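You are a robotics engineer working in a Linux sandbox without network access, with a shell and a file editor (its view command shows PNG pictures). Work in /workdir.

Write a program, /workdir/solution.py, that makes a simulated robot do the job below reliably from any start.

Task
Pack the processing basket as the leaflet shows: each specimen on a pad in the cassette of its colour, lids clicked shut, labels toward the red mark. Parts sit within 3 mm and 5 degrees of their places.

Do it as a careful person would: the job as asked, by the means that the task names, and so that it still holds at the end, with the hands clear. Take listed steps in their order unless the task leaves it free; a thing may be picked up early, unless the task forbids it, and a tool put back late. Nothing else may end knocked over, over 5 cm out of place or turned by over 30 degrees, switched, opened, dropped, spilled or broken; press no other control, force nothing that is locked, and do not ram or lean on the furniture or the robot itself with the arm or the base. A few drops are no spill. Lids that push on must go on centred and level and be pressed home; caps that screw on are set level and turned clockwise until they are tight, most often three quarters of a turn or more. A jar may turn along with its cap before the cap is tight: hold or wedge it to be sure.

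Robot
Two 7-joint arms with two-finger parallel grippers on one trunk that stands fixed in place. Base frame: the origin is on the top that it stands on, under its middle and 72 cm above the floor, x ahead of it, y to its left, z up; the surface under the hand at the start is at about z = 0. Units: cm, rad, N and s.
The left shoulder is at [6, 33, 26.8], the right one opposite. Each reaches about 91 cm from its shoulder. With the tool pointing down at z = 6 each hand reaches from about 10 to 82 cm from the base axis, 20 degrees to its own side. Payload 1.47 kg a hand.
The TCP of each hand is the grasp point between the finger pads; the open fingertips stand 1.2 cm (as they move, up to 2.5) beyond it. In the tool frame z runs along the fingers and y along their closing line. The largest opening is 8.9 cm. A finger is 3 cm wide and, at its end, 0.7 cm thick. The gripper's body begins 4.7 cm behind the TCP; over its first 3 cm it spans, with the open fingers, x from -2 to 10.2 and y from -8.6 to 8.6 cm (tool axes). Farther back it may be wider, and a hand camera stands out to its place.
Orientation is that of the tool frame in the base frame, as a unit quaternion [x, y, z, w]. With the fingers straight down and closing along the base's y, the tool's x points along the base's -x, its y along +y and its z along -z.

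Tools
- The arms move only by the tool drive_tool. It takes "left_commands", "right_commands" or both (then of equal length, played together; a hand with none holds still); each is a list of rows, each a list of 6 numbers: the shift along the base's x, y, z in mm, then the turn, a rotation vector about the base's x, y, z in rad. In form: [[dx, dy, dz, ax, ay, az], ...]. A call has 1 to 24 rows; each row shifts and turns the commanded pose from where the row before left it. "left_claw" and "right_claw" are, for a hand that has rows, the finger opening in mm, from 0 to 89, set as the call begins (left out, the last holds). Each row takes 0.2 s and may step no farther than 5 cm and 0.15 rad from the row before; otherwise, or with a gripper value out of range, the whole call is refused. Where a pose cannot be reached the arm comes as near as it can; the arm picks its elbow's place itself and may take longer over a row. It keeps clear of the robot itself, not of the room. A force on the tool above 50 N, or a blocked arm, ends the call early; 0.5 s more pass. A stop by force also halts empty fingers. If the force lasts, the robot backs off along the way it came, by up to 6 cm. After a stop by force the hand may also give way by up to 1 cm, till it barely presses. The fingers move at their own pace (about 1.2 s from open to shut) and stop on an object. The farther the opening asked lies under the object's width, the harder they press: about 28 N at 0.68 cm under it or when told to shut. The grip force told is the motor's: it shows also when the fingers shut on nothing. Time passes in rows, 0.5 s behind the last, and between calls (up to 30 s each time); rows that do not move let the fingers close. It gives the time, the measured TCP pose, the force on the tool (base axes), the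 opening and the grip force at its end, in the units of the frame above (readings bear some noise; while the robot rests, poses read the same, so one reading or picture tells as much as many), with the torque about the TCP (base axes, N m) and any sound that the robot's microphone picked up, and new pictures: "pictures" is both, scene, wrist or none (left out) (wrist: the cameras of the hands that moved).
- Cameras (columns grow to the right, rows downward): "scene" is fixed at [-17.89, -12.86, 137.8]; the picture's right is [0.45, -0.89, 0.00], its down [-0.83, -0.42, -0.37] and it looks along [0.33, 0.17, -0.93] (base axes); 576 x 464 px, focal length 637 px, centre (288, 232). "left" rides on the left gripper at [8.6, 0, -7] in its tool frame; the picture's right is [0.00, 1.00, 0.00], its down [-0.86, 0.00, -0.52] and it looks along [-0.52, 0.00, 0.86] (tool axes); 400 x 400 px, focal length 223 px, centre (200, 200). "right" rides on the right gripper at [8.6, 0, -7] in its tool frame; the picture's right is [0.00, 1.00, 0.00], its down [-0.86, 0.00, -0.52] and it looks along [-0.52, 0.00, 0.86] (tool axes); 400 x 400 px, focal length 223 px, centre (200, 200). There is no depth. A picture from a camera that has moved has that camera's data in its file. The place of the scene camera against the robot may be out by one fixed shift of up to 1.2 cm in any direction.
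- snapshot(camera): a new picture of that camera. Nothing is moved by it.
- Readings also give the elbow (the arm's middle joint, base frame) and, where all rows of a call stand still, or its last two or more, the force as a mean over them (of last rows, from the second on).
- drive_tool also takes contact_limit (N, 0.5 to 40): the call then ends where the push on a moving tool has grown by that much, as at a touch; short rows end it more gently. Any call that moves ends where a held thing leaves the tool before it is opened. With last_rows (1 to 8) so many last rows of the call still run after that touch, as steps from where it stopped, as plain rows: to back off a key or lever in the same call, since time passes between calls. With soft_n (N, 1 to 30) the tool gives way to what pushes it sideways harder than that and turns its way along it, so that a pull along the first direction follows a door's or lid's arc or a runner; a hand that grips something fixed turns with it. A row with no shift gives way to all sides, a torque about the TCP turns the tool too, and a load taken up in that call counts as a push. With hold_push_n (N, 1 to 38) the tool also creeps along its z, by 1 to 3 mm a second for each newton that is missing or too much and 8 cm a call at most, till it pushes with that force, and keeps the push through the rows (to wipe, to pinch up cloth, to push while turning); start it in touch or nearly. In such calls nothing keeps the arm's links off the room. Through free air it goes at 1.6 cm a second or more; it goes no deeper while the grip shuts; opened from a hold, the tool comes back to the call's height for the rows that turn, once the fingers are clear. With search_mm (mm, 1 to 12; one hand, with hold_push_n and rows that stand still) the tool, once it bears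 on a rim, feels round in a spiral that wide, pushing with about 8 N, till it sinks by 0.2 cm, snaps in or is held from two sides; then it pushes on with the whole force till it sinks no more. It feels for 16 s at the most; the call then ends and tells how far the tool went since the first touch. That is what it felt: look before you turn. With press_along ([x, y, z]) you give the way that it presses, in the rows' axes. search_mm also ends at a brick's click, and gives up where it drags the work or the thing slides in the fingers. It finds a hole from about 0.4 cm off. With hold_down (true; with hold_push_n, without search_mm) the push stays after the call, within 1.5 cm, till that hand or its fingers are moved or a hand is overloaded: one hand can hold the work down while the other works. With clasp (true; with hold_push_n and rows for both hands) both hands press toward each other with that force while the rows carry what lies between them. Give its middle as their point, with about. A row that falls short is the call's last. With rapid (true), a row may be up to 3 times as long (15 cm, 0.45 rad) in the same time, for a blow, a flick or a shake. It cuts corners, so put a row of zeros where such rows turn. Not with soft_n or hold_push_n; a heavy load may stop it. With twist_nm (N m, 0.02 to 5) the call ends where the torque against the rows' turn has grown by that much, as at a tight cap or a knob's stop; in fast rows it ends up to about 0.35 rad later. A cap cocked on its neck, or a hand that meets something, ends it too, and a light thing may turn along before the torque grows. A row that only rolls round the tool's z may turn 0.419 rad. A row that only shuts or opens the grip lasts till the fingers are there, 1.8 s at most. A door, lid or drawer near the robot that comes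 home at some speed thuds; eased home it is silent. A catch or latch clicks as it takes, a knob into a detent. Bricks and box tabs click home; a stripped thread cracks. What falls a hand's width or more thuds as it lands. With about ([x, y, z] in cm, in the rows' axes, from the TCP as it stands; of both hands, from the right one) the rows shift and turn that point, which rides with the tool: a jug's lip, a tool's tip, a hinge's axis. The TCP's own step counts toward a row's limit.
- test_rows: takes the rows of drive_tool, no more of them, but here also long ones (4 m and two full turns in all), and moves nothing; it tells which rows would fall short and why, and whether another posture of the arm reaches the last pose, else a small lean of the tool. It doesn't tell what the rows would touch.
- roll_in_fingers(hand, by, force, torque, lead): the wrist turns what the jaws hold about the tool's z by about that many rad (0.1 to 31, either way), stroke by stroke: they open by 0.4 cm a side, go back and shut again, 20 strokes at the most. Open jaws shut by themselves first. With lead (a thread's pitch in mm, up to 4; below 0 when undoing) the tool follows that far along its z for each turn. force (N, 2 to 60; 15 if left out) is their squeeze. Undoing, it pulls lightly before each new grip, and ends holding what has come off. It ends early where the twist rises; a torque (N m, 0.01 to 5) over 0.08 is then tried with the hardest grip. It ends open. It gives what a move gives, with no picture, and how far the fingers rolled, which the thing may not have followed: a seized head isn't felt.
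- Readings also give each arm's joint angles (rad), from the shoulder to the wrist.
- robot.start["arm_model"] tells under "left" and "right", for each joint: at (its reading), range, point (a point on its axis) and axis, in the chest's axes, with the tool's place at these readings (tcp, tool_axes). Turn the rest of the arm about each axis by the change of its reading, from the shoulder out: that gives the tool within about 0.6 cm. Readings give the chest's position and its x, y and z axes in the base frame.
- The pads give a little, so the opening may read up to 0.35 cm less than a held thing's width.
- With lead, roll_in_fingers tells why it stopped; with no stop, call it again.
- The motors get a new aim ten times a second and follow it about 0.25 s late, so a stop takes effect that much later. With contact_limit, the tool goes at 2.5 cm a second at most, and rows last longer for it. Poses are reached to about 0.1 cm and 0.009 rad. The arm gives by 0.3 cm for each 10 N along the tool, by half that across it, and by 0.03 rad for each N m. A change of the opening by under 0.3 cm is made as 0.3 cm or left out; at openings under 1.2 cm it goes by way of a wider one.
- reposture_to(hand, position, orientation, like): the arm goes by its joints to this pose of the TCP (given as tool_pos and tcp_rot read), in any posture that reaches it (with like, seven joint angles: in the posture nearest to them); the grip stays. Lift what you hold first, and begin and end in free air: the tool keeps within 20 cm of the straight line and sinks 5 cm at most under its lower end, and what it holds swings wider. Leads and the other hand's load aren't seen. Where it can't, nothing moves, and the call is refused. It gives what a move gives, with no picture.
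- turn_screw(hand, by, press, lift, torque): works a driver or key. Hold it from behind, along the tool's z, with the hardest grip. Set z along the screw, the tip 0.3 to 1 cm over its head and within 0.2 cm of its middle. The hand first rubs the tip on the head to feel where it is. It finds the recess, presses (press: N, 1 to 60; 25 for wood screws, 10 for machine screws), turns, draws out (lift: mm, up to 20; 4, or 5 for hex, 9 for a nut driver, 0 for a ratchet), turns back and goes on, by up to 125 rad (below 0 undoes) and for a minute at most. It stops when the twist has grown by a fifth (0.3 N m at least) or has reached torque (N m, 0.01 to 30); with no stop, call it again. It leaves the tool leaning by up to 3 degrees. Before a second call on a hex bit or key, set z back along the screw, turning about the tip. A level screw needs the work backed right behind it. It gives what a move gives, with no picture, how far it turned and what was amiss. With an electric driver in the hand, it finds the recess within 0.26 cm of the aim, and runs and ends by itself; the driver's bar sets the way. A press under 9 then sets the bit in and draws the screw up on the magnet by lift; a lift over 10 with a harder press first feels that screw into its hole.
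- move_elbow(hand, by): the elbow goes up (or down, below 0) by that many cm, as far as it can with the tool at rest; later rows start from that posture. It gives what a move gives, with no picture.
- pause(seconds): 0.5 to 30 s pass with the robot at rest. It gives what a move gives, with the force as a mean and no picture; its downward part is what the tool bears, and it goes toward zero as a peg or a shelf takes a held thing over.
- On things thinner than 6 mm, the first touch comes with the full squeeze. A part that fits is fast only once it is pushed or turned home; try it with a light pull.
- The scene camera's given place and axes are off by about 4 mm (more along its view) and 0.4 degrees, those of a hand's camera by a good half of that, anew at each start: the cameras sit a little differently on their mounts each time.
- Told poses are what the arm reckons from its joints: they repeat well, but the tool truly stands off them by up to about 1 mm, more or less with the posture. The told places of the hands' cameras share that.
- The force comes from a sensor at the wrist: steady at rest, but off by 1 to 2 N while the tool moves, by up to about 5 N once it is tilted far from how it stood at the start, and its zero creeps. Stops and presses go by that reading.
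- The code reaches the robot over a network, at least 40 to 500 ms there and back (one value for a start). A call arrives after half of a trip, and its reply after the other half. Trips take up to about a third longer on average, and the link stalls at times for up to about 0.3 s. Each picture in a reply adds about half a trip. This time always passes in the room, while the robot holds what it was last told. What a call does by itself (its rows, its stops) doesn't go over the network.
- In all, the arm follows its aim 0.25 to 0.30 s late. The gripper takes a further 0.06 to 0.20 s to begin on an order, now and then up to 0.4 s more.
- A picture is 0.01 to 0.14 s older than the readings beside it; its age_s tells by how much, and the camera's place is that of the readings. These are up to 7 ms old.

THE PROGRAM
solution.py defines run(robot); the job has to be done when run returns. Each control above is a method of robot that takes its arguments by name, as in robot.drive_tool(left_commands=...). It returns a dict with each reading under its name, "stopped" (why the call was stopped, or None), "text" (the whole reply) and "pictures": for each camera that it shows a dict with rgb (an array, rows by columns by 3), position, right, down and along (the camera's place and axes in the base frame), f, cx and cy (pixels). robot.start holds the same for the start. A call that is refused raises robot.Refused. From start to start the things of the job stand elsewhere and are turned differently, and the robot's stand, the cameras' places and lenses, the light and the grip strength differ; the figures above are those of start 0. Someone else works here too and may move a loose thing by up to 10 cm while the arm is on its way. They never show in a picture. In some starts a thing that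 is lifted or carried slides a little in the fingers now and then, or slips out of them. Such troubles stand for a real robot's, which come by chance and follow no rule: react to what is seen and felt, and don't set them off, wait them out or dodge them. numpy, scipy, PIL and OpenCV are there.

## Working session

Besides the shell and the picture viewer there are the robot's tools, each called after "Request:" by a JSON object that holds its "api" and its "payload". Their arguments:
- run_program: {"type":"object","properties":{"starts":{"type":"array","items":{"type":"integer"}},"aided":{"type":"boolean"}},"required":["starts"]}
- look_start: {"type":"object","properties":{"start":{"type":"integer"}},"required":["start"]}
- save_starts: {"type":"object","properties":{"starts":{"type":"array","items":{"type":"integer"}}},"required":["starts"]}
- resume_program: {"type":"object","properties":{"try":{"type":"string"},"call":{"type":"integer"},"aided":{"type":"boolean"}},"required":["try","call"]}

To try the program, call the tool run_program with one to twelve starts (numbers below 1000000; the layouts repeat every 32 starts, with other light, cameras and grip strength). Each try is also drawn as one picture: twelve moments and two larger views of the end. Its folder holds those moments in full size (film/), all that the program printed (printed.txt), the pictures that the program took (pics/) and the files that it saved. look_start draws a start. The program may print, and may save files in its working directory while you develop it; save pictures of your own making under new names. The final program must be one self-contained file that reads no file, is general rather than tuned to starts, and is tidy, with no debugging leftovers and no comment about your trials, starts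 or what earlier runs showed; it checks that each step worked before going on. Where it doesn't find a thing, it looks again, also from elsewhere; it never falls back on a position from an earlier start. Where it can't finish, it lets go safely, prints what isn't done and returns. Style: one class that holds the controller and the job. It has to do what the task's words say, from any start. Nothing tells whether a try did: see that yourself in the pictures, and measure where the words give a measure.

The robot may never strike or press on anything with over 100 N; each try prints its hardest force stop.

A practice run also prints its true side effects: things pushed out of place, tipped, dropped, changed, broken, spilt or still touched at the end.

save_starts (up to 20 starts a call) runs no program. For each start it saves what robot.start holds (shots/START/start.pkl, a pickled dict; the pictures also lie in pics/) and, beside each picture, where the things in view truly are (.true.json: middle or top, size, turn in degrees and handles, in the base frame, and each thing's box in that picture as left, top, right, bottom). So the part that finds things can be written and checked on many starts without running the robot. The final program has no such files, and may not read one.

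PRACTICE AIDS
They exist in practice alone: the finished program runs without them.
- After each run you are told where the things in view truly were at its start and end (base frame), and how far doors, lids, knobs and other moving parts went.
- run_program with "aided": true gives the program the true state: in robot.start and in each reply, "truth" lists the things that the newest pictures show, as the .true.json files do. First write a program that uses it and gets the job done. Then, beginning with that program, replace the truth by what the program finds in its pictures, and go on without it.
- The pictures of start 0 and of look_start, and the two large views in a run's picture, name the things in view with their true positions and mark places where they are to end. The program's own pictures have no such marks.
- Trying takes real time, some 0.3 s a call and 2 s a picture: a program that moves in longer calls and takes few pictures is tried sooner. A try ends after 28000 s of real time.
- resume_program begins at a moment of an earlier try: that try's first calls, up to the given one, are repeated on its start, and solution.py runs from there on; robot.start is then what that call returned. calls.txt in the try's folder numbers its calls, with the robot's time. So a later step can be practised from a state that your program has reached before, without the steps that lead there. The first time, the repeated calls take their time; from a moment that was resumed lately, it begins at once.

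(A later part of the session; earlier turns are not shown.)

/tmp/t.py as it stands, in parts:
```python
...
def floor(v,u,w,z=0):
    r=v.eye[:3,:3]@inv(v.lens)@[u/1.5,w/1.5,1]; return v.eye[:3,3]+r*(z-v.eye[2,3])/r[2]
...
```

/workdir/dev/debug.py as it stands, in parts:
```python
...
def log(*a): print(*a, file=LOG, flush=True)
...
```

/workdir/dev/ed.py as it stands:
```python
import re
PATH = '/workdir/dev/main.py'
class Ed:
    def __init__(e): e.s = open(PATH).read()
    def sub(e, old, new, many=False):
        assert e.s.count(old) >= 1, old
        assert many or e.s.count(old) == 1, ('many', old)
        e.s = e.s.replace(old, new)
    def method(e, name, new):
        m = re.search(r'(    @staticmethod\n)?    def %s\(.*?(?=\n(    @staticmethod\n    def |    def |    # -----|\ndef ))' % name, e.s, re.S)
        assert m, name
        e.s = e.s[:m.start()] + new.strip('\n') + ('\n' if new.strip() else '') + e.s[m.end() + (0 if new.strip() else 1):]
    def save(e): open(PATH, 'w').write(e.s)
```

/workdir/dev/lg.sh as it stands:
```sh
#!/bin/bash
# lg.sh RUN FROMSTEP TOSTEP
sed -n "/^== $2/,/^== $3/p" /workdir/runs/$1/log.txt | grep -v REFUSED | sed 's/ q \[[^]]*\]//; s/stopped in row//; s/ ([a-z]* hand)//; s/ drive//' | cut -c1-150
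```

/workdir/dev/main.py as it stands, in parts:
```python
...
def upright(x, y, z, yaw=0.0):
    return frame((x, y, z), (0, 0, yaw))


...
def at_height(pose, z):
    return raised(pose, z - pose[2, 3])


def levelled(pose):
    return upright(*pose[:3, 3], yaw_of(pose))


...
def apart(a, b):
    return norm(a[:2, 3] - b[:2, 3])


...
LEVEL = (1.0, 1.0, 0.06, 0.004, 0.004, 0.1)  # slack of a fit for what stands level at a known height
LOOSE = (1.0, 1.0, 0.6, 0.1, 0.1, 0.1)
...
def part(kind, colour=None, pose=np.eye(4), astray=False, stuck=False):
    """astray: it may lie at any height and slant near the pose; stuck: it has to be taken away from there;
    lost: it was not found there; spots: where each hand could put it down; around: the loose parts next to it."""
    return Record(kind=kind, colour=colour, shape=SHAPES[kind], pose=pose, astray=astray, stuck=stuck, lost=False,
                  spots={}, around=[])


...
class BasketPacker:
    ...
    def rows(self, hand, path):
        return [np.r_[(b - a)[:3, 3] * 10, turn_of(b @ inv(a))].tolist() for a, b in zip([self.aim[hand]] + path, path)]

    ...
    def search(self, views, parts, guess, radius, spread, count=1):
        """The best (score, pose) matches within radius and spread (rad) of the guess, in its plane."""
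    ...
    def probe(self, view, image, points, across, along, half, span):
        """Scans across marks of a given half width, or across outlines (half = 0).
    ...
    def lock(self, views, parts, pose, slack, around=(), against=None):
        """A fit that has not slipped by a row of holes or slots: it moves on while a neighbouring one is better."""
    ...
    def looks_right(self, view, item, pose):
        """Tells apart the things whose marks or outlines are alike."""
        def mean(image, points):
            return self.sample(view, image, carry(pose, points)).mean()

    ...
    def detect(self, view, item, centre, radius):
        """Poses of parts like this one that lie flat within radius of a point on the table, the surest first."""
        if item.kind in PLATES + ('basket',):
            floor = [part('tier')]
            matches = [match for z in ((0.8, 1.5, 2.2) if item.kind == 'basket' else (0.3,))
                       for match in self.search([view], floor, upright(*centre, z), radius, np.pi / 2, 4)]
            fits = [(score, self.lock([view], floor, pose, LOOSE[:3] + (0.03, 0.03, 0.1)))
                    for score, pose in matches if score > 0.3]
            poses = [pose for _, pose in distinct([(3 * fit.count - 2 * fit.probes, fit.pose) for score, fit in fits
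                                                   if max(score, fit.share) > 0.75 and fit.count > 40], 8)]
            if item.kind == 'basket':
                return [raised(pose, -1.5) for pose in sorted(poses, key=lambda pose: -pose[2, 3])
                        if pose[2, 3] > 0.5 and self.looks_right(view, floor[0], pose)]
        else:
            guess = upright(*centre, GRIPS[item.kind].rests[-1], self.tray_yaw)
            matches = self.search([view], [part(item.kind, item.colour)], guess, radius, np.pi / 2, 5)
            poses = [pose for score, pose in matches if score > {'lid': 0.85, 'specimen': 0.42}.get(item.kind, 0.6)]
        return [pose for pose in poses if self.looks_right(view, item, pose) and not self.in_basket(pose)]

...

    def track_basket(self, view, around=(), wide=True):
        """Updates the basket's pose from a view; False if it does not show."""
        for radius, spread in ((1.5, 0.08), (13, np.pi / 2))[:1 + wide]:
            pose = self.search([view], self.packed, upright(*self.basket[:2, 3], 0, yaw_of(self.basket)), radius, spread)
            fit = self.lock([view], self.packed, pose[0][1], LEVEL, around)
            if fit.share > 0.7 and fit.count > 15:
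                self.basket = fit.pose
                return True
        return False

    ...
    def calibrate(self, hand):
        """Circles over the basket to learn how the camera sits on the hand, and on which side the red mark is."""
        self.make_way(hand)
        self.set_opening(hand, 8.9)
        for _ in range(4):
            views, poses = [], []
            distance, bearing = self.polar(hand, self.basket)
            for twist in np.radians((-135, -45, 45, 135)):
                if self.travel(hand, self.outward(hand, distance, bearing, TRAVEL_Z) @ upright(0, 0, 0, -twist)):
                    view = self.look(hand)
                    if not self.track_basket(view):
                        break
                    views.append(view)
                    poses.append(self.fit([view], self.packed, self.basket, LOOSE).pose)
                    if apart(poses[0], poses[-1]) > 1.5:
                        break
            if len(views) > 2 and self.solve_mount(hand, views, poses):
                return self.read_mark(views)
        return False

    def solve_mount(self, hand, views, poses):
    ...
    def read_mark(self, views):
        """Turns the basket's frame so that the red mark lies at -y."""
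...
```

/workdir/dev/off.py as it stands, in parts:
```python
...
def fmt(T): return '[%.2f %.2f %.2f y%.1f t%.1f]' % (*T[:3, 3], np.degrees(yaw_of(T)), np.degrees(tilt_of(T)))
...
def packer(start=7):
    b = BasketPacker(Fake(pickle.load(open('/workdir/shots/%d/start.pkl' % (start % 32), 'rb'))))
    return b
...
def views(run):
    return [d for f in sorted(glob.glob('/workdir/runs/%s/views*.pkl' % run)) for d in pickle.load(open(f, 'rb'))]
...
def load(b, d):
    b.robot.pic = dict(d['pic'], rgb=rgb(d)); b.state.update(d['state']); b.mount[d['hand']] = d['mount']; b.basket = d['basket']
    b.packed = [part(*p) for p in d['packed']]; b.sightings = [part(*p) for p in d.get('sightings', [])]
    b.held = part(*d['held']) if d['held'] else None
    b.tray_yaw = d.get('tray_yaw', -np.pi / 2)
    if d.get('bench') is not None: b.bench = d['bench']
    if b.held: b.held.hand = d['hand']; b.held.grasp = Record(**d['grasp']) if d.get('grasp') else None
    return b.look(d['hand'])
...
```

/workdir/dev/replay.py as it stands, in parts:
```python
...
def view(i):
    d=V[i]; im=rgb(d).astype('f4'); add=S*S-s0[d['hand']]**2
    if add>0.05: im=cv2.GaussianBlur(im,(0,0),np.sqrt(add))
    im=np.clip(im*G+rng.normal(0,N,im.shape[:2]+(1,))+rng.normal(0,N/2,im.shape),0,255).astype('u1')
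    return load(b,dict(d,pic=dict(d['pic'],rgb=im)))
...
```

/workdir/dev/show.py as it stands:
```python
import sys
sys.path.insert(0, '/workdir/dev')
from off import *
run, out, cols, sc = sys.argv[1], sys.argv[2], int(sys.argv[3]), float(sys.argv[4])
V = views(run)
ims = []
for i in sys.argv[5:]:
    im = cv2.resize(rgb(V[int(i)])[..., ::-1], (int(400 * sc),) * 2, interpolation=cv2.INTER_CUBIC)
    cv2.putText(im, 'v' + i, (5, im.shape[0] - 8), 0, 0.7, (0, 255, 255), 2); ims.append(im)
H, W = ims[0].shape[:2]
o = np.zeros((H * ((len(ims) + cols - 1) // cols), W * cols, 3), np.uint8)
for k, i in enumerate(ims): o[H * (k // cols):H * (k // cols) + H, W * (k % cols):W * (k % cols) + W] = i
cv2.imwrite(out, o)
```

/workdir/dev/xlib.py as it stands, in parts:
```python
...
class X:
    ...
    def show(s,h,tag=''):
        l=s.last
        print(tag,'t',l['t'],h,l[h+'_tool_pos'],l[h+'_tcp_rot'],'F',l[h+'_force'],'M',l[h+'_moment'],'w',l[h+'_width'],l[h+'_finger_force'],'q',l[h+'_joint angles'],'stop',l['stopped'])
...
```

View /tmp/a.png

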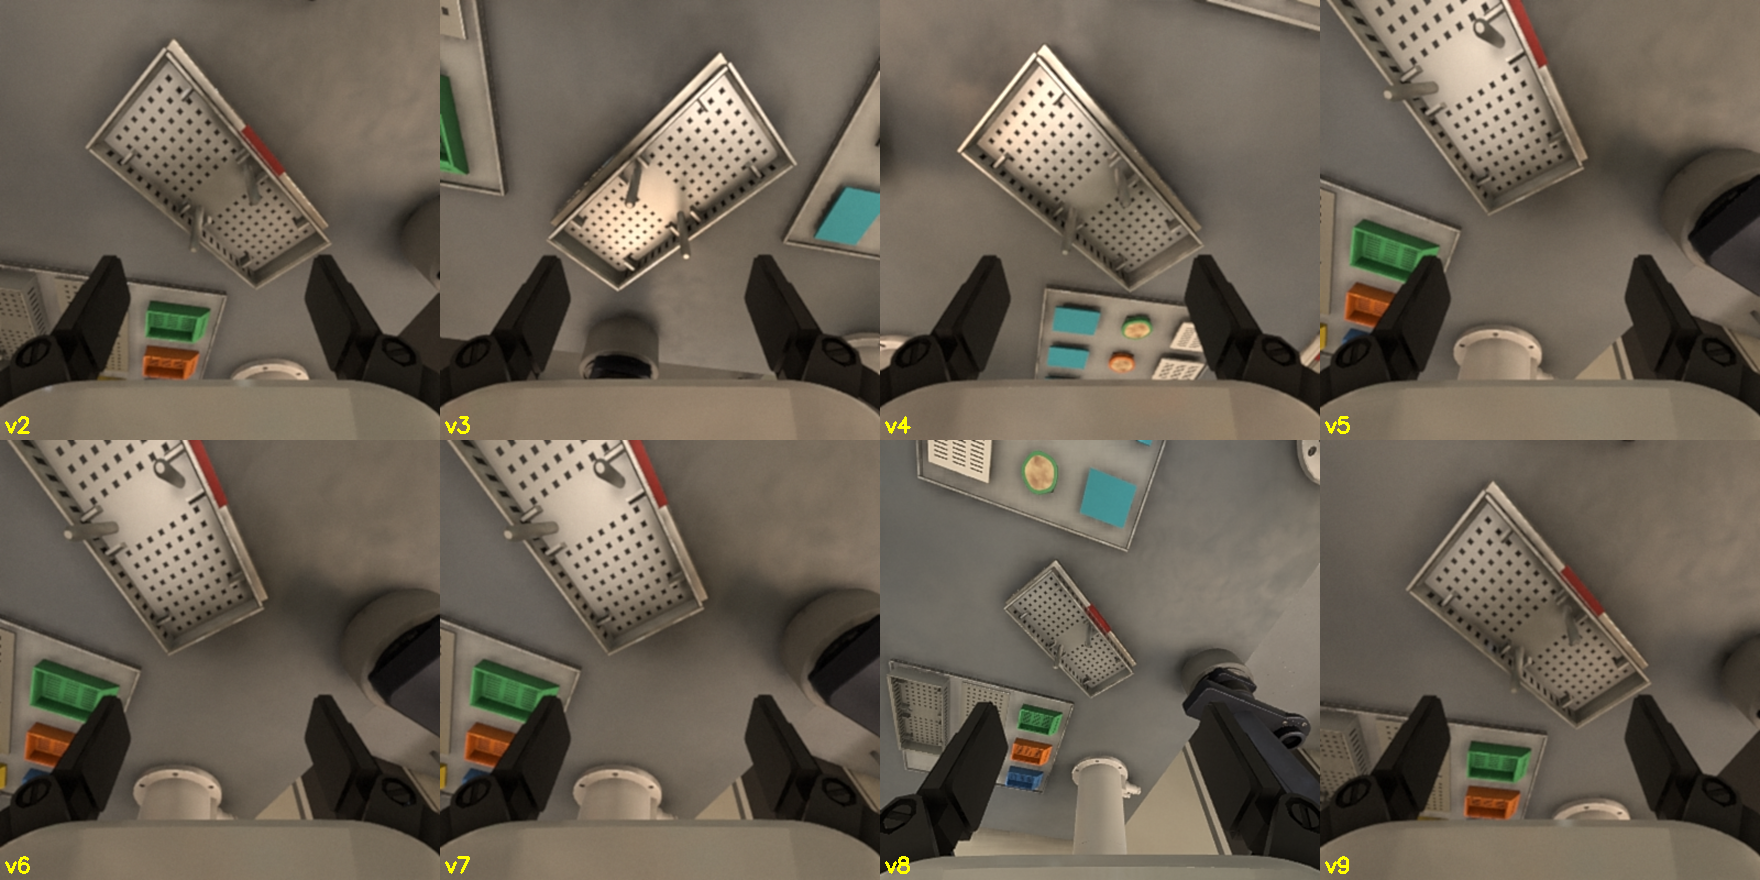

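```bash
cd /workdir/dev; grep -h "mount .* True" ../runs/0{2[6-9],3[0-3]}_*/log.txt | tr -d '[]' | awk '{print $4,$5,$6}' | sort -u | python3 -c "
import sys,numpy as np
a=np.loadtxt(sys.stdin); print(len(a),a.mean(0).round(2),a.std(0).round(2),a.min(0),a.max(0)); print(np.sort(a[:,2])[[0,1,2,3,-4,-3,-2,-1]])"
cat > e23.py <<'EOF'
from ed import Ed
e=Ed()
e.method('track_basket','''
    def track_basket(self, view, around=(), wide=True, heights=(0,)):
        """Updates the basket's pose from a view; False if it does not show."""
        for radius, spread in ((1.5, 0.08), (13, np.pi / 2))[:1 + wide]:
            _, pose = max((self.search([view], self.packed, at_height(levelled(self.basket), z), radius, spread)[0]
                           for z in heights), key=lambda match: match[0])
            fit = self.lock([view], self.packed, pose, LEVEL, around)
            if fit.share > 0.7 and fit.count > 15:
                self.basket = fit.pose
                return True
        return False
''')
e.sub("if not self.track_basket(view):\n                        break","if not self.track_basket(view, heights=np.linspace(-1.5, 1.5, 11)):\n                        break")
e.sub("if pose[2, 3] > 0.5 and self.looks_right(view, floor[0], pose)]","if self.looks_right(view, floor[0], pose)]")
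e.save()
EOF
python3 e23.py; cat > t_cal.py <<'EOF'
from off import *
V=views('033_start129'); b=packer(129)
for extra in (0,0.6,-2.0):
  B=V[2]['basket']; vs=[];ps=[]
  for i in (9,10,11,12):
    d=dict(V[i]); d['pic']=dict(d['pic']); d['pic']['position']=np.array(d['pic']['position'])+extra*np.array(d['pic']['along'])
    v=load(b,d); b.basket=B; t=time.time()
    r=b.track_basket(v,heights=np.linspace(-1.5,1.5,11)); B=b.basket
    f=b.fit([v],b.packed,B,LOOSE); vs.append(v); ps.append(f.pose)
    print(r,fmt(B),fmt(f.pose),f.count,f.probes,'%.1f'%(time.time()-t))
  print(b.solve_mount('right',vs,ps),b.mount['right'][:3,3],fmt(b.basket),b.read_mark(vs))
EOF
python3 t_cal.py
```

```text
146 [ 0.   -0.08 -0.  ] [0.14 0.14 0.26] [-0.44 -0.56 -0.67] [0.31 0.2  0.62]
[-0.67 -0.61 -0.53 -0.53  0.47  0.6   0.61  0.62]
True [23.84 2.15 -0.95 y-29.5 t0.1] [23.83 2.14 -0.95 y-29.5 t0.4] 207 207 0.2
True [23.53 2.01 -0.94 y-29.5 t0.1] [23.52 2.00 -0.94 y-29.5 t0.4] 207 207 0.2
True [23.68 1.72 -0.95 y-29.5 t0.1] [23.67 1.70 -0.96 y-29.5 t0.5] 207 207 0.2
True [24.02 1.88 -0.92 y-29.4 t0.2] [24.01 1.87 -0.92 y-29.5 t0.5] 207 207 0.2
True [ 0.11  0.3  -0.91] [23.76 1.94 0.00 y-29.5 t0.0] True
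True [23.74 2.45 -1.47 y-29.4 t0.1] [23.74 2.44 -1.46 y-29.5 t0.4] 207 207 0.2
True [23.23 1.92 -1.46 y-29.5 t0.1] [23.23 1.91 -1.46 y-29.5 t0.4] 207 207 0.2
True [23.77 1.42 -1.47 y-29.5 t0.1] [23.76 1.41 -1.48 y-29.5 t0.5] 207 207 0.2
True [24.31 1.98 -1.44 y-29.5 t0.2] [24.31 1.97 -1.44 y-29.5 t0.5] 207 207 0.2
True [ 0.11  0.3  -1.51] [23.76 1.94 0.00 y-29.5 t0.0] True
True [24.15 1.16 0.77 y-29.5 t0.2] [24.15 1.16 0.76 y-29.5 t0.4] 207 207 0.2
True [24.52 2.33 0.79 y-29.5 t0.1] [24.51 2.32 0.77 y-29.5 t0.4] 207 207 0.2
True [23.37 2.71 0.77 y-29.5 t0.1] [23.37 2.69 0.75 y-29.5 t0.5] 207 207 0.2
True [23.03 1.56 0.80 y-29.4 t0.2] [23.03 1.56 0.79 y-29.5 t0.5] 207 207 0.2
True [0.11 0.3  1.09] [23.76 1.94 0.00 y-29.5 t0.0] True
```

```bash
cd /workdir; sed -i 's/if apart(poses\[0\], poses\[-1\]) > 1.5:/if apart(poses[0], poses[-1]) > 2.5:/' dev/main.py; cat > dev/ev.sh <<'EOF'
#!/bin/bash
for d in /workdir/runs/$1_*; do echo "-- ${d##*start}"; grep "^\*" $d/log.txt | grep -v -E "calls|spots|set aside|hover #|around|refused .* False|True (9|10) \[|left the fingers" | cut -c3-128 | head -${2:-10}; done
EOF
chmod +x dev/ev.sh; dev/ev.sh 033
```

```text
-- 128
  v31 examine 4:pad [31.47 -4.66 15.73 y175.3 t0.2] -> [32.42 -8.60 1.23 y-104.0 t15.6]  err [ 0.07 -0.01 -0.08] yaw -1.0 tilt
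  lower 9:tier True 23 [ 0.08 -0.    0.12]
  v70 inspect 10:cassette False [24.64 52.87 0.40 y-168.8 t0.0] err [ 0.24 -0.13 -0.05] yaw -0.8 tilt 0 (28/50)
  slide #556 14:specimen [-0.10 0.14 0.00 y-0.0 t0.0] [-0.07  0.2   0.08  0.    0.  ]
  v108 examine 16:lid [38.58 3.52 12.56 y-97.2 t0.8] -> [39.39 5.38 0.00 y-97.3 t0.0]  err [12.09 -3.72 -3.2 ] yaw 4.7 tilt 0 
  v119 examine 17:lid [38.81 -8.20 12.21 y5.1 t0.7] -> [37.52 -6.54 0.82 y-126.0 t7.5] UPTURNED err [ 10.22 -15.66  -2.53] yaw
-- 129
-- 133
  close_on failed #333 10:cassette (100/100)
-- 134
  refused #158 4:pad True
  lower 18:cover True 18 [-0.04 -0.13 -0.01]
-- 136
  v100 examine 16:lid [25.85 -1.55 11.31 y-43.8 t0.1] -> [25.81 -1.69 6.06 y-34.4 t0.0]  err [ 6.11 -5.99  2.86] yaw 8.6 tilt 
-- 138
  close_on failed #600 18:cover (197/346)
-- 139
  v60 examine 9:tier [45.53 30.49 12.47 y87.7 t0.3] -> [45.64 30.39 0.40 y-91.2 t0.0]  err [-0.06  0.09  0.  ] yaw -0.2 tilt 0
-- 141
  v37 hold 5:specimen [0.32 -0.01 -0.15 y0.0 t7.5] err [0.01 0.04 0.13] yaw 0.2 tilt 1 (17/20)
  slide #488 15:specimen [0.12 -0.17 0.00 y0.0 t0.0] [ 0.08 -0.23  0.08  0.    0.  ]
-- 142
  slide #161 5:specimen [0.15 0.08 0.00 y-0.0 t0.0] [ 0.13  0.02 -0.02  0.    0.  ]
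  close_on failed #311 10:cassette (54/100)
-- 143
-- 144
  close_on failed #58 2:cassette (62/100)
  v19 inspect 2:cassette False [21.92 20.74 0.40 y-83.8 t0.0] err [-0.68 -2.96 -0.05] yaw 0.2 tilt 0 (33/50)
  v63 hold 9:tier [-0.01 0.12 0.49 y-0.1 t0.1] err [-0.    0.02  0.13] yaw 0.4 tilt 0 (206/206)
  slide #532 14:specimen [-0.01 -0.16 0.00 y0.0 t0.0] [-0.01 -0.21  0.08  0.    0.  ]
-- 146
  v37 hold 5:specimen [0.28 -0.01 -0.13 y0.0 t7.6] err [ 0.02 -0.01  0.13] yaw 0.5 tilt 0 (18/20)
  slide #186 5:specimen [-0.05 0.27 0.00 y0.0 t0.0] [-0.09  0.21 -0.02  0.    0.  ]
```

```bash
cd /workdir; dev/lg.sh 033_start144 2:cas 3:pad | head -16; dev/lg.sh 033_start128 10:cas 11:cas | head -10; dev/lg.sh 033_start128 9:tier 10:cas | grep -v TOUCH | tail -9; python3 dev/show.py 033_start144 /tmp/a.png 2 1.6 19 20;  python3 dev/show.py 033_start128 /tmp/b.png 2 1.6 70 71; python3 -c "
import cv2,numpy as np
cv2.imwrite('/tmp/a.png',np.vstack([cv2.imread('/tmp/a.png')[:420],cv2.imread('/tmp/b.png')[:420]]))"
```

```text
== 2:cassette green #51 t=92.5 real=180
  v16 detect cassette green 30 ['[22.43 20.80 0.40 y-80.9 t0.0]']
  hover #55 2:cassette left (0, 0) cost 0.0 [22.43 20.80 13.00 y-170.9 t0.0] [ 0.4 -1.   0.2  3.   0.2  1.1  0.6] 3s
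  v17 inspect 2:cassette True [21.92 20.74 0.40 y-83.8 t0.0] err [ 0.02  0.04 -0.05] yaw 0.2 tilt 0 (33/50)
  v18 both [22.08 20.78 0.83 y-83.4 t2.7] err [-0.56 -2.93  0.38] yaw 0.6 tilt 0 (62/100)
*   close_on failed #58 2:cassette (62/100)
  hover #65 2:cassette left (0, 0) cost 0.0 [21.92 20.74 13.00 y-173.8 t0.0] [-0.2 -0.4  0.7  2.6 -2.8 -0.8 -2.8] 30s
  v19 detect cassette green 13 ['[22.83 23.92 0.40 y-80.9 t0.0]']
*   v19 inspect 2:cassette False [21.92 20.74 0.40 y-83.8 t0.0] err [-0.68 -2.96 -0.05] yaw 0.2 tilt 0 (33/50)
  v19 detect cassette green 3 ['[22.83 23.92 0.40 y-80.9 t0.0]']
  v20 detect cassette green 13 ['[23.03 23.96 0.40 y-80.9 t0.0]']
  v20 inspect 2:cassette True [22.54 23.74 0.40 y-83.5 t0.0] err [-0.06  0.04 -0.05] yaw 0.5 tilt 0 (50/50)
  hover #71 2:cassette left (0, 0) cost 0.0 [22.54 23.74 13.00 y-173.5 t0.0] [-0.3 -0.4  0.7  2.7 -2.8 -0.8 -3. ] 11s
  v21 inspect 2:cassette True [22.56 23.74 0.40 y-83.5 t0.0] err [-0.04  0.04 -0.05] yaw 0.5 tilt 0 (32/50)
  v22 both [22.57 23.75 0.52 y-83.5 t0.7] err [-0.04  0.05  0.07] yaw 0.5 tilt 0 (100/100)
  #76 left t 141.6 [22.51, 23.72, 3.43] F [-0.7, 0.2, 1.5] w 5.92 0.5   10: TOUCH 
== 10:cassette blue #388 t=699.5 real=1397
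  v69 detect cassette blue 30 ['[24.64 52.87 0.40 y-168.8 t0.0]']
  #391 left t 704.8 [40.76, 45.42, 27.98] F [0.2, -0.6, -1.7] w 5.89 0.1   
  hover #393 10:cassette left (0, 0) cost 0.0 [24.64 52.87 13.00 y101.2 t0.0] [-0.8 -0.6 -0.   2.9 -0.   0.9 -2.2] 9s
  v70 detect cassette blue 13 ['[24.48 52.63 0.40 y-168.8 t0.0]']
*   v70 inspect 10:cassette False [24.64 52.87 0.40 y-168.8 t0.0] err [ 0.24 -0.13 -0.05] yaw -0.8 tilt 0 (28/50)
  v70 detect cassette blue 3 ['[24.48 52.63 0.40 y-168.8 t0.0]']
  v71 inspect 10:cassette True [24.43 53.00 0.40 y-167.7 t0.0] err [ 0.03  0.   -0.05] yaw 0.3 tilt 0 (28/50)
  v72 both [24.44 53.00 0.49 y-167.7 t0.2] err [ 0.04 -0.    0.04] yaw 0.3 tilt 0 (100/100)
  #401 left t 721.1 [24.47, 53.0, 3.31] F [0.8, -0.5, -1.0] w 5.21 16.5   
  #354 left t 646.4 [43.08, 37.76, 2.93] F [-0.3, -0.9, -1.0] w 8.28 16.1   
  v66 hold 9:tier [0.00 0.00 -0.08 y0.1 t0.2] err [ 0.02 -0.06  0.1 ] yaw -0.0 tilt 0 (206/206)
  v66 basket True [27.49 13.21 -0.03 y-102.3 t0.3] err [-0.01 -0.01 -0.08] yaw -0.3 tilt 0 (74/75)
  v67 hold 9:tier [-0.04 -0.00 -0.14 y0.1 t0.2] err [ 0.03 -0.01  0.14] yaw 0.5 tilt 0 (206/206)
*   lower 9:tier True 23 [ 0.08 -0.    0.12]
  #383 left t 694.2 [27.54, 13.14, 6.46] F [0.4, -0.3, -1.1] w 8.89 0.1   
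  v68 seat 9:tier True [0.02 0.07 0.09 y0.0 t0.3] err [ 0.05 -0.04  0.17] yaw -0.3 tilt 0 (162/163)
  TRUE 9:tier [-0.   0.  -0.1  0.   0. ]
== 10:cassette blue #388 t=699.5 real=1397
```

View /tmp/a.png

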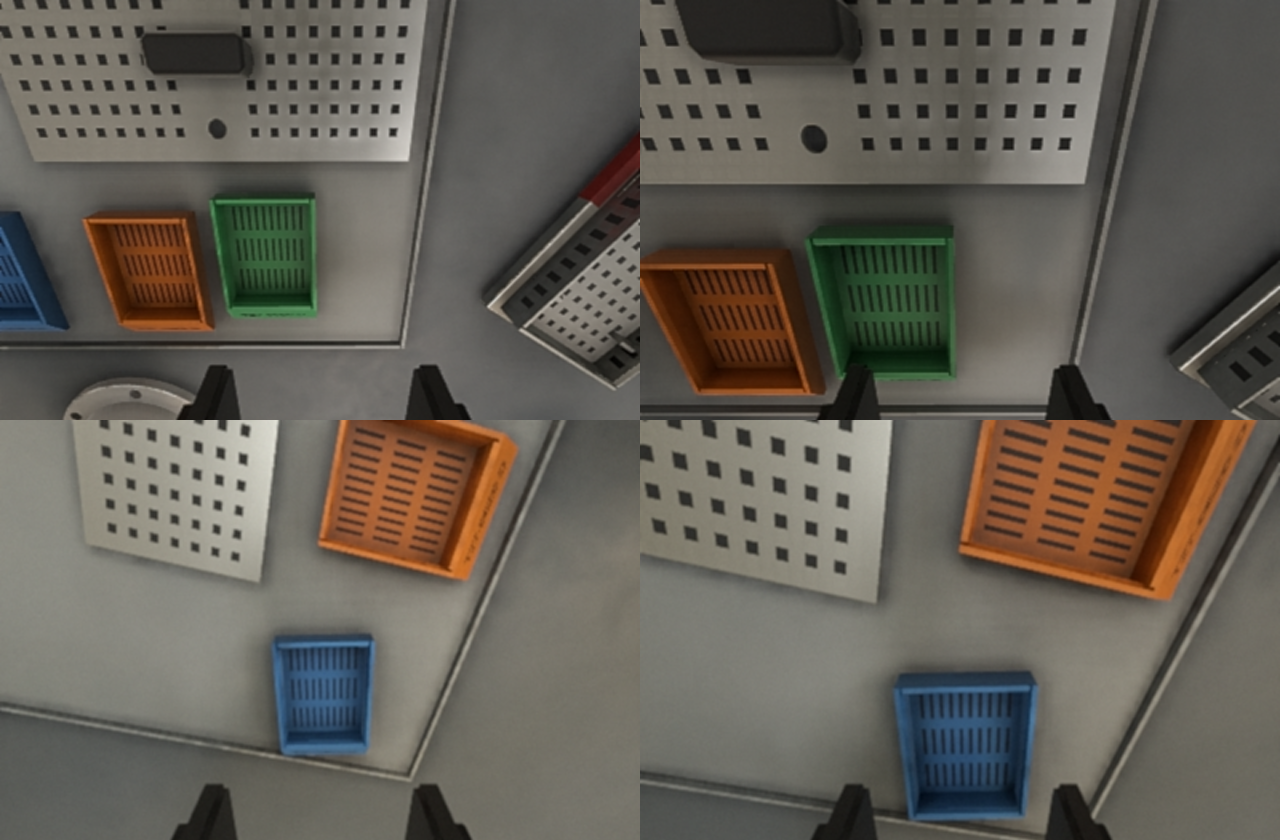

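```bash
cd /workdir/dev; cat > t_cas.py <<'EOF'
from off import *
for run,i,col,g in (('033_start144',19,'green',(22.83,23.92,0.4,np.radians(-80.9))),('033_start128',70,'blue',(24.48,52.63,0.4,np.radians(-168.8)))):
    V=views(run); b=packer(int(run[9:])); v=load(b,V[i])
    m=b.measure
    def spy(view,parts,span,*a):
        r=m(view,parts,span,*a); print('   ',span,fmt(parts[0].pose),len(r),(r[:,7]>0).sum()); return r
    b.measure=spy
    print([ (t['centre'],t['yaw']) for t in V[i]['truth'] if 'large' in t['name'] and norm(np.array(t['centre'][:2])-g[:2])<2])
    f=b.fit([v],[part('cassette',col)],upright(*g),LOOSE); print(fmt(f.pose),f.count,f.probes)
EOF
python3 t_cas.py
```

```text
[([22.6, 23.7, 1.3], -84.0)]
    0.5 [22.83 23.92 0.40 y-80.9 t0.0] 63 49
    0.35 [22.53 23.71 0.58 y-83.5 t0.6] 63 63
    0.2 [22.31 23.71 0.49 y-83.8 t4.5] 50 30
    0.2 [22.81 23.78 0.55 y-83.5 t0.5] 50 30
[22.84 23.78 0.52 y-83.4 t0.5] 30 50
[([24.4, 53.0, 1.3], -168.0)]
    0.5 [24.48 52.63 0.40 y-168.8 t0.0] 68 63
    0.35 [24.43 53.03 0.54 y-167.9 t0.2] 68 63
    0.2 [24.39 53.22 0.54 y-167.9 t4.8] 50 31
    0.2 [24.43 52.97 0.59 y-167.7 t0.6] 50 50
[24.43 52.97 0.56 y-167.7 t0.7] 50 50
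```

```bash
cd /workdir/dev; cat > t_cas.py <<'EOF'
from off import *
import os,re
rng=np.random.default_rng(0); R=[]
for run in sorted(os.listdir('../runs')):
    if run[:3] not in ('031','033'): continue
    V=views(run); b=packer(int(run[9:]))
    for l in open('../runs/%s/log.txt'%run):
        if l.startswith('=='): col=l.split()[2]
        m=re.search(r'v(\d+) inspect \d+:cassette \w+ \[(\S+) (\S+)',l)
        if not m: continue
        d=V[int(m[1])]; v=load(b,d)
        t=min([t for t in d['truth'] if 'large' in t['name']],key=lambda t:norm(np.array(t['centre'][:2])-(float(m[2]),float(m[3]))))
        T=upright(*t['centre'][:2],0.4 if t['centre'][2]>1.1 else 0,np.radians(t['yaw']))
        for k in range(3):
            g=T@upright(*rng.normal(0,0.17,2),0,rng.normal(0,0.03))
            R.append([b.fit([v],[part('cassette',col)],g@upright(0,0,0,turn),(1,1,0.6,s,s,0.1)).share for turn in (0,np.pi) for s in (0.1,0.03,0.015)])
R=np.array(R); print(len(R),(R<0.76).sum(0),(R<0.95).sum(0),R.max(0),R.min(0))
EOF
time python3 t_cas.py
```

```text
360 [ 32  27  22 323 332 339] [ 42  32  29 360 360 360] [1.   1.   1.   0.84 0.84 0.84] [0.6  0.6  0.6  0.33 0.31 0.3 ]
real	0m29.180s
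user	0m28.065s
sys	0m0.268s
```

```bash
cd /workdir/dev; cat > t_cas.py <<'EOF'
from off import *
import os,re
rng=np.random.default_rng(0); R=[]; n=0
for run in sorted(os.listdir('../runs')):
    if run[:3] not in ('029','030','031','033'): continue
    V=views(run); b=packer(int(run[9:]))
    for l in open('../runs/%s/log.txt'%run):
        if l.startswith('=='): col=l.split()[2]
        m=re.search(r'v(\d+) inspect \d+:cassette \w+ \[(\S+) (\S+)',l)
        if not m: continue
        d=V[int(m[1])]; v=load(b,d)
        t=min([t for t in d['truth'] if 'large' in t['name']],key=lambda t:norm(np.array(t['centre'][:2])-(float(m[2]),float(m[3]))))
        T=upright(*t['centre'][:2],0.4 if t['centre'][2]>1.1 else 0,np.radians(t['yaw']))
        if t['tilt']>1 or norm(np.array(t['centre'][:2])-(float(m[2]),float(m[3])))>4: continue
        for k in range(2):
            g=T@upright(*rng.normal(0,0.17,2),0,rng.normal(0,0.03))
            F=[b.lock([v],[part('cassette',col)],g@upright(0,0,0,turn),LOOSE) for turn in (0,np.pi)]
            R.append([F[0].share,F[1].share,F[0].count-F[1].count,apart(F[0].pose,T)])
            if (F[0].share<0.92 or R[-1][3]>0.33) and (n:=n+1)<14: print(run,m[1],col,fmt(inv(T)@F[0].pose),F[0].count,F[0].probes,'|',fmt(inv(T)@F[1].pose),F[1].count)
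R=np.array(R); print(len(R),'fail',(R[:,0]<0.76).sum(),'weak',(R[:,0]<0.92).sum(),'flipped wins',((R[:,1]>0.75)&(R[:,2]<=0)).sum(),'off',((R[:,0]>0.75)&(R[:,3]>0.33)).sum(),'margin',np.sort(R[:,2])[:5])
EOF
time python3 t_cas.py
```

```text
029_start42 11 yellow [0.00 0.06 0.09 y0.2 t0.4] 45 50 | [0.01 -0.52 -0.06 y-179.9 t13.3] 40
029_start45 17 green [-0.05 -0.49 0.04 y-0.2 t1.2] 33 50 | [-0.05 -0.39 0.04 y-179.8 t6.9] 27
029_start45 17 green [-0.05 -0.49 0.04 y-0.2 t1.0] 33 50 | [-0.05 -0.37 0.04 y179.7 t6.5] 28
029_start45 64 blue [0.04 -0.20 0.06 y-0.2 t0.4] 30 50 | [0.03 -0.40 0.09 y-179.5 t8.4] 28
029_start59 63 blue [0.07 -0.33 0.14 y0.4 t0.7] 30 50 | [0.06 -0.14 0.13 y-179.6 t0.7] 30
029_start60 14 yellow [-0.01 -0.28 0.17 y-0.1 t0.5] 30 50 | [-0.01 -0.58 0.00 y179.9 t13.2] 38
029_start60 92 orange [0.01 -0.08 0.13 y-0.4 t0.1] 37 50 | [0.00 -0.11 0.13 y179.5 t2.1] 30
029_start60 92 orange [0.01 -0.54 0.13 y-0.4 t0.1] 30 50 | [0.00 -0.12 0.13 y179.5 t2.2] 30
029_start62 17 green [0.06 0.01 0.08 y-0.4 t0.3] 44 50 | [0.06 -0.40 0.10 y179.2 t9.2] 29
029_start62 63 blue [-0.05 -0.18 0.13 y-0.4 t0.5] 30 50 | [-0.04 -0.38 0.16 y179.5 t9.4] 29
029_start71 63 blue [0.07 -0.26 0.10 y0.3 t0.1] 30 50 | [0.07 -0.41 0.12 y180.0 t8.6] 30
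030_start65 17 green [0.06 -0.12 0.09 y0.6 t0.2] 30 50 | [0.07 -0.34 0.13 y179.3 t8.4] 29
030_start65 17 green [0.06 -0.41 0.09 y0.6 t0.1] 30 50 | [0.07 -0.35 0.12 y178.9 t8.8] 29
468 fail 28 weak 31 flipped wins 4 off 0 margin [-10. -10.  -8.  -1.  -1.]
real	0m20.034s
user	0m19.380s
sys	0m0.535s
```

```bash
cd /workdir/dev; cp main.py main_v11.py; cat > e24.py <<'EOF'
from ed import Ed
e=Ed()
e.sub('''                        rows.append(self.probe(view, view.maps['grey'], points[seen], across, along, half,
                                               min(span, 2.5 * half)))
''','''                        reach = half + 0.1 if span > 0.2 else min(span, 2.5 * half)
                        rows.append(self.probe(view, view.maps['grey'], points[seen], across, along, half, reach))
''')
e.sub("for span in (0.5, 0.35, 0.2, 0.2) if parts[0].colour else (0.28, 0.2):","for span in (0.5, 0.35, 0.28, 0.2) if parts[0].colour else (0.28, 0.2):")
e.save()
EOF
python3 e24.py; python3 t_cas.py
```

```text
031_start153 12 yellow [0.73 -0.19 2.42 y0.0 t10.6] 39 51 | [-0.02 0.68 0.08 y179.1 t3.1] 23
031_start153 12 yellow [0.73 -0.18 2.42 y-0.0 t10.6] 39 51 | [0.01 0.63 0.16 y179.5 t1.9] 32
031_start153 20 green [-0.20 0.36 0.77 y10.7 t17.3] 37 47 | [0.02 -0.30 0.10 y179.9 t9.3] 21
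031_start153 74 blue [1.98 -0.40 2.13 y-0.9 t5.9] 30 39 | [-0.04 0.67 -0.04 y-179.8 t0.6] 27
031_start153 74 blue [1.97 -0.41 2.12 y-1.1 t5.8] 29 39 | [-0.08 0.67 -0.07 y179.8 t0.3] 27
468 fail 1 weak 5 flipped wins 56 off 4 margin [0. 0. 0. 0. 0.]
```

```bash
cd /workdir/dev; sed -i 's/if (F\[0\].share<0.92 or R\[-1\]\[3\]>0.33)/if (F[0].share<0.92 or R[-1][3]>0.33 or R[-1][2]<3)/' t_cas.py; python3 t_cas.py | head -8; python3 show.py 031_start153 /tmp/a.png 3 1.3 12 20 74
```

```text
029_start42 17 green [0.07 0.02 0.11 y0.3 t1.0] 50 50 | [0.06 1.31 0.08 y-179.7 t1.0] 50
029_start42 69 orange [0.07 0.03 0.08 y0.3 t0.4] 50 50 | [0.06 1.32 0.07 y-179.7 t0.4] 50
029_start42 69 orange [0.07 0.03 0.08 y0.3 t0.4] 50 50 | [0.06 1.32 0.06 y-179.7 t0.3] 50
029_start52 15 yellow [-0.08 -0.01 0.10 y-0.1 t0.4] 50 50 | [-0.08 1.29 0.08 y179.9 t0.5] 50
029_start52 67 blue [-0.02 -0.02 0.07 y-0.1 t1.2] 50 50 | [-0.02 1.27 0.08 y179.9 t1.2] 50
029_start60 11 yellow [-0.03 -0.05 0.12 y0.3 t0.3] 50 50 | [-0.04 1.24 0.10 y-179.7 t0.4] 50
029_start60 70 blue [0.05 -0.09 0.16 y0.2 t0.5] 50 50 | [0.04 1.20 0.14 y-179.7 t0.6] 50
029_start60 70 blue [0.05 -0.09 0.16 y0.3 t0.5] 50 50 | [0.04 1.20 0.13 y-179.7 t0.6] 50
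```

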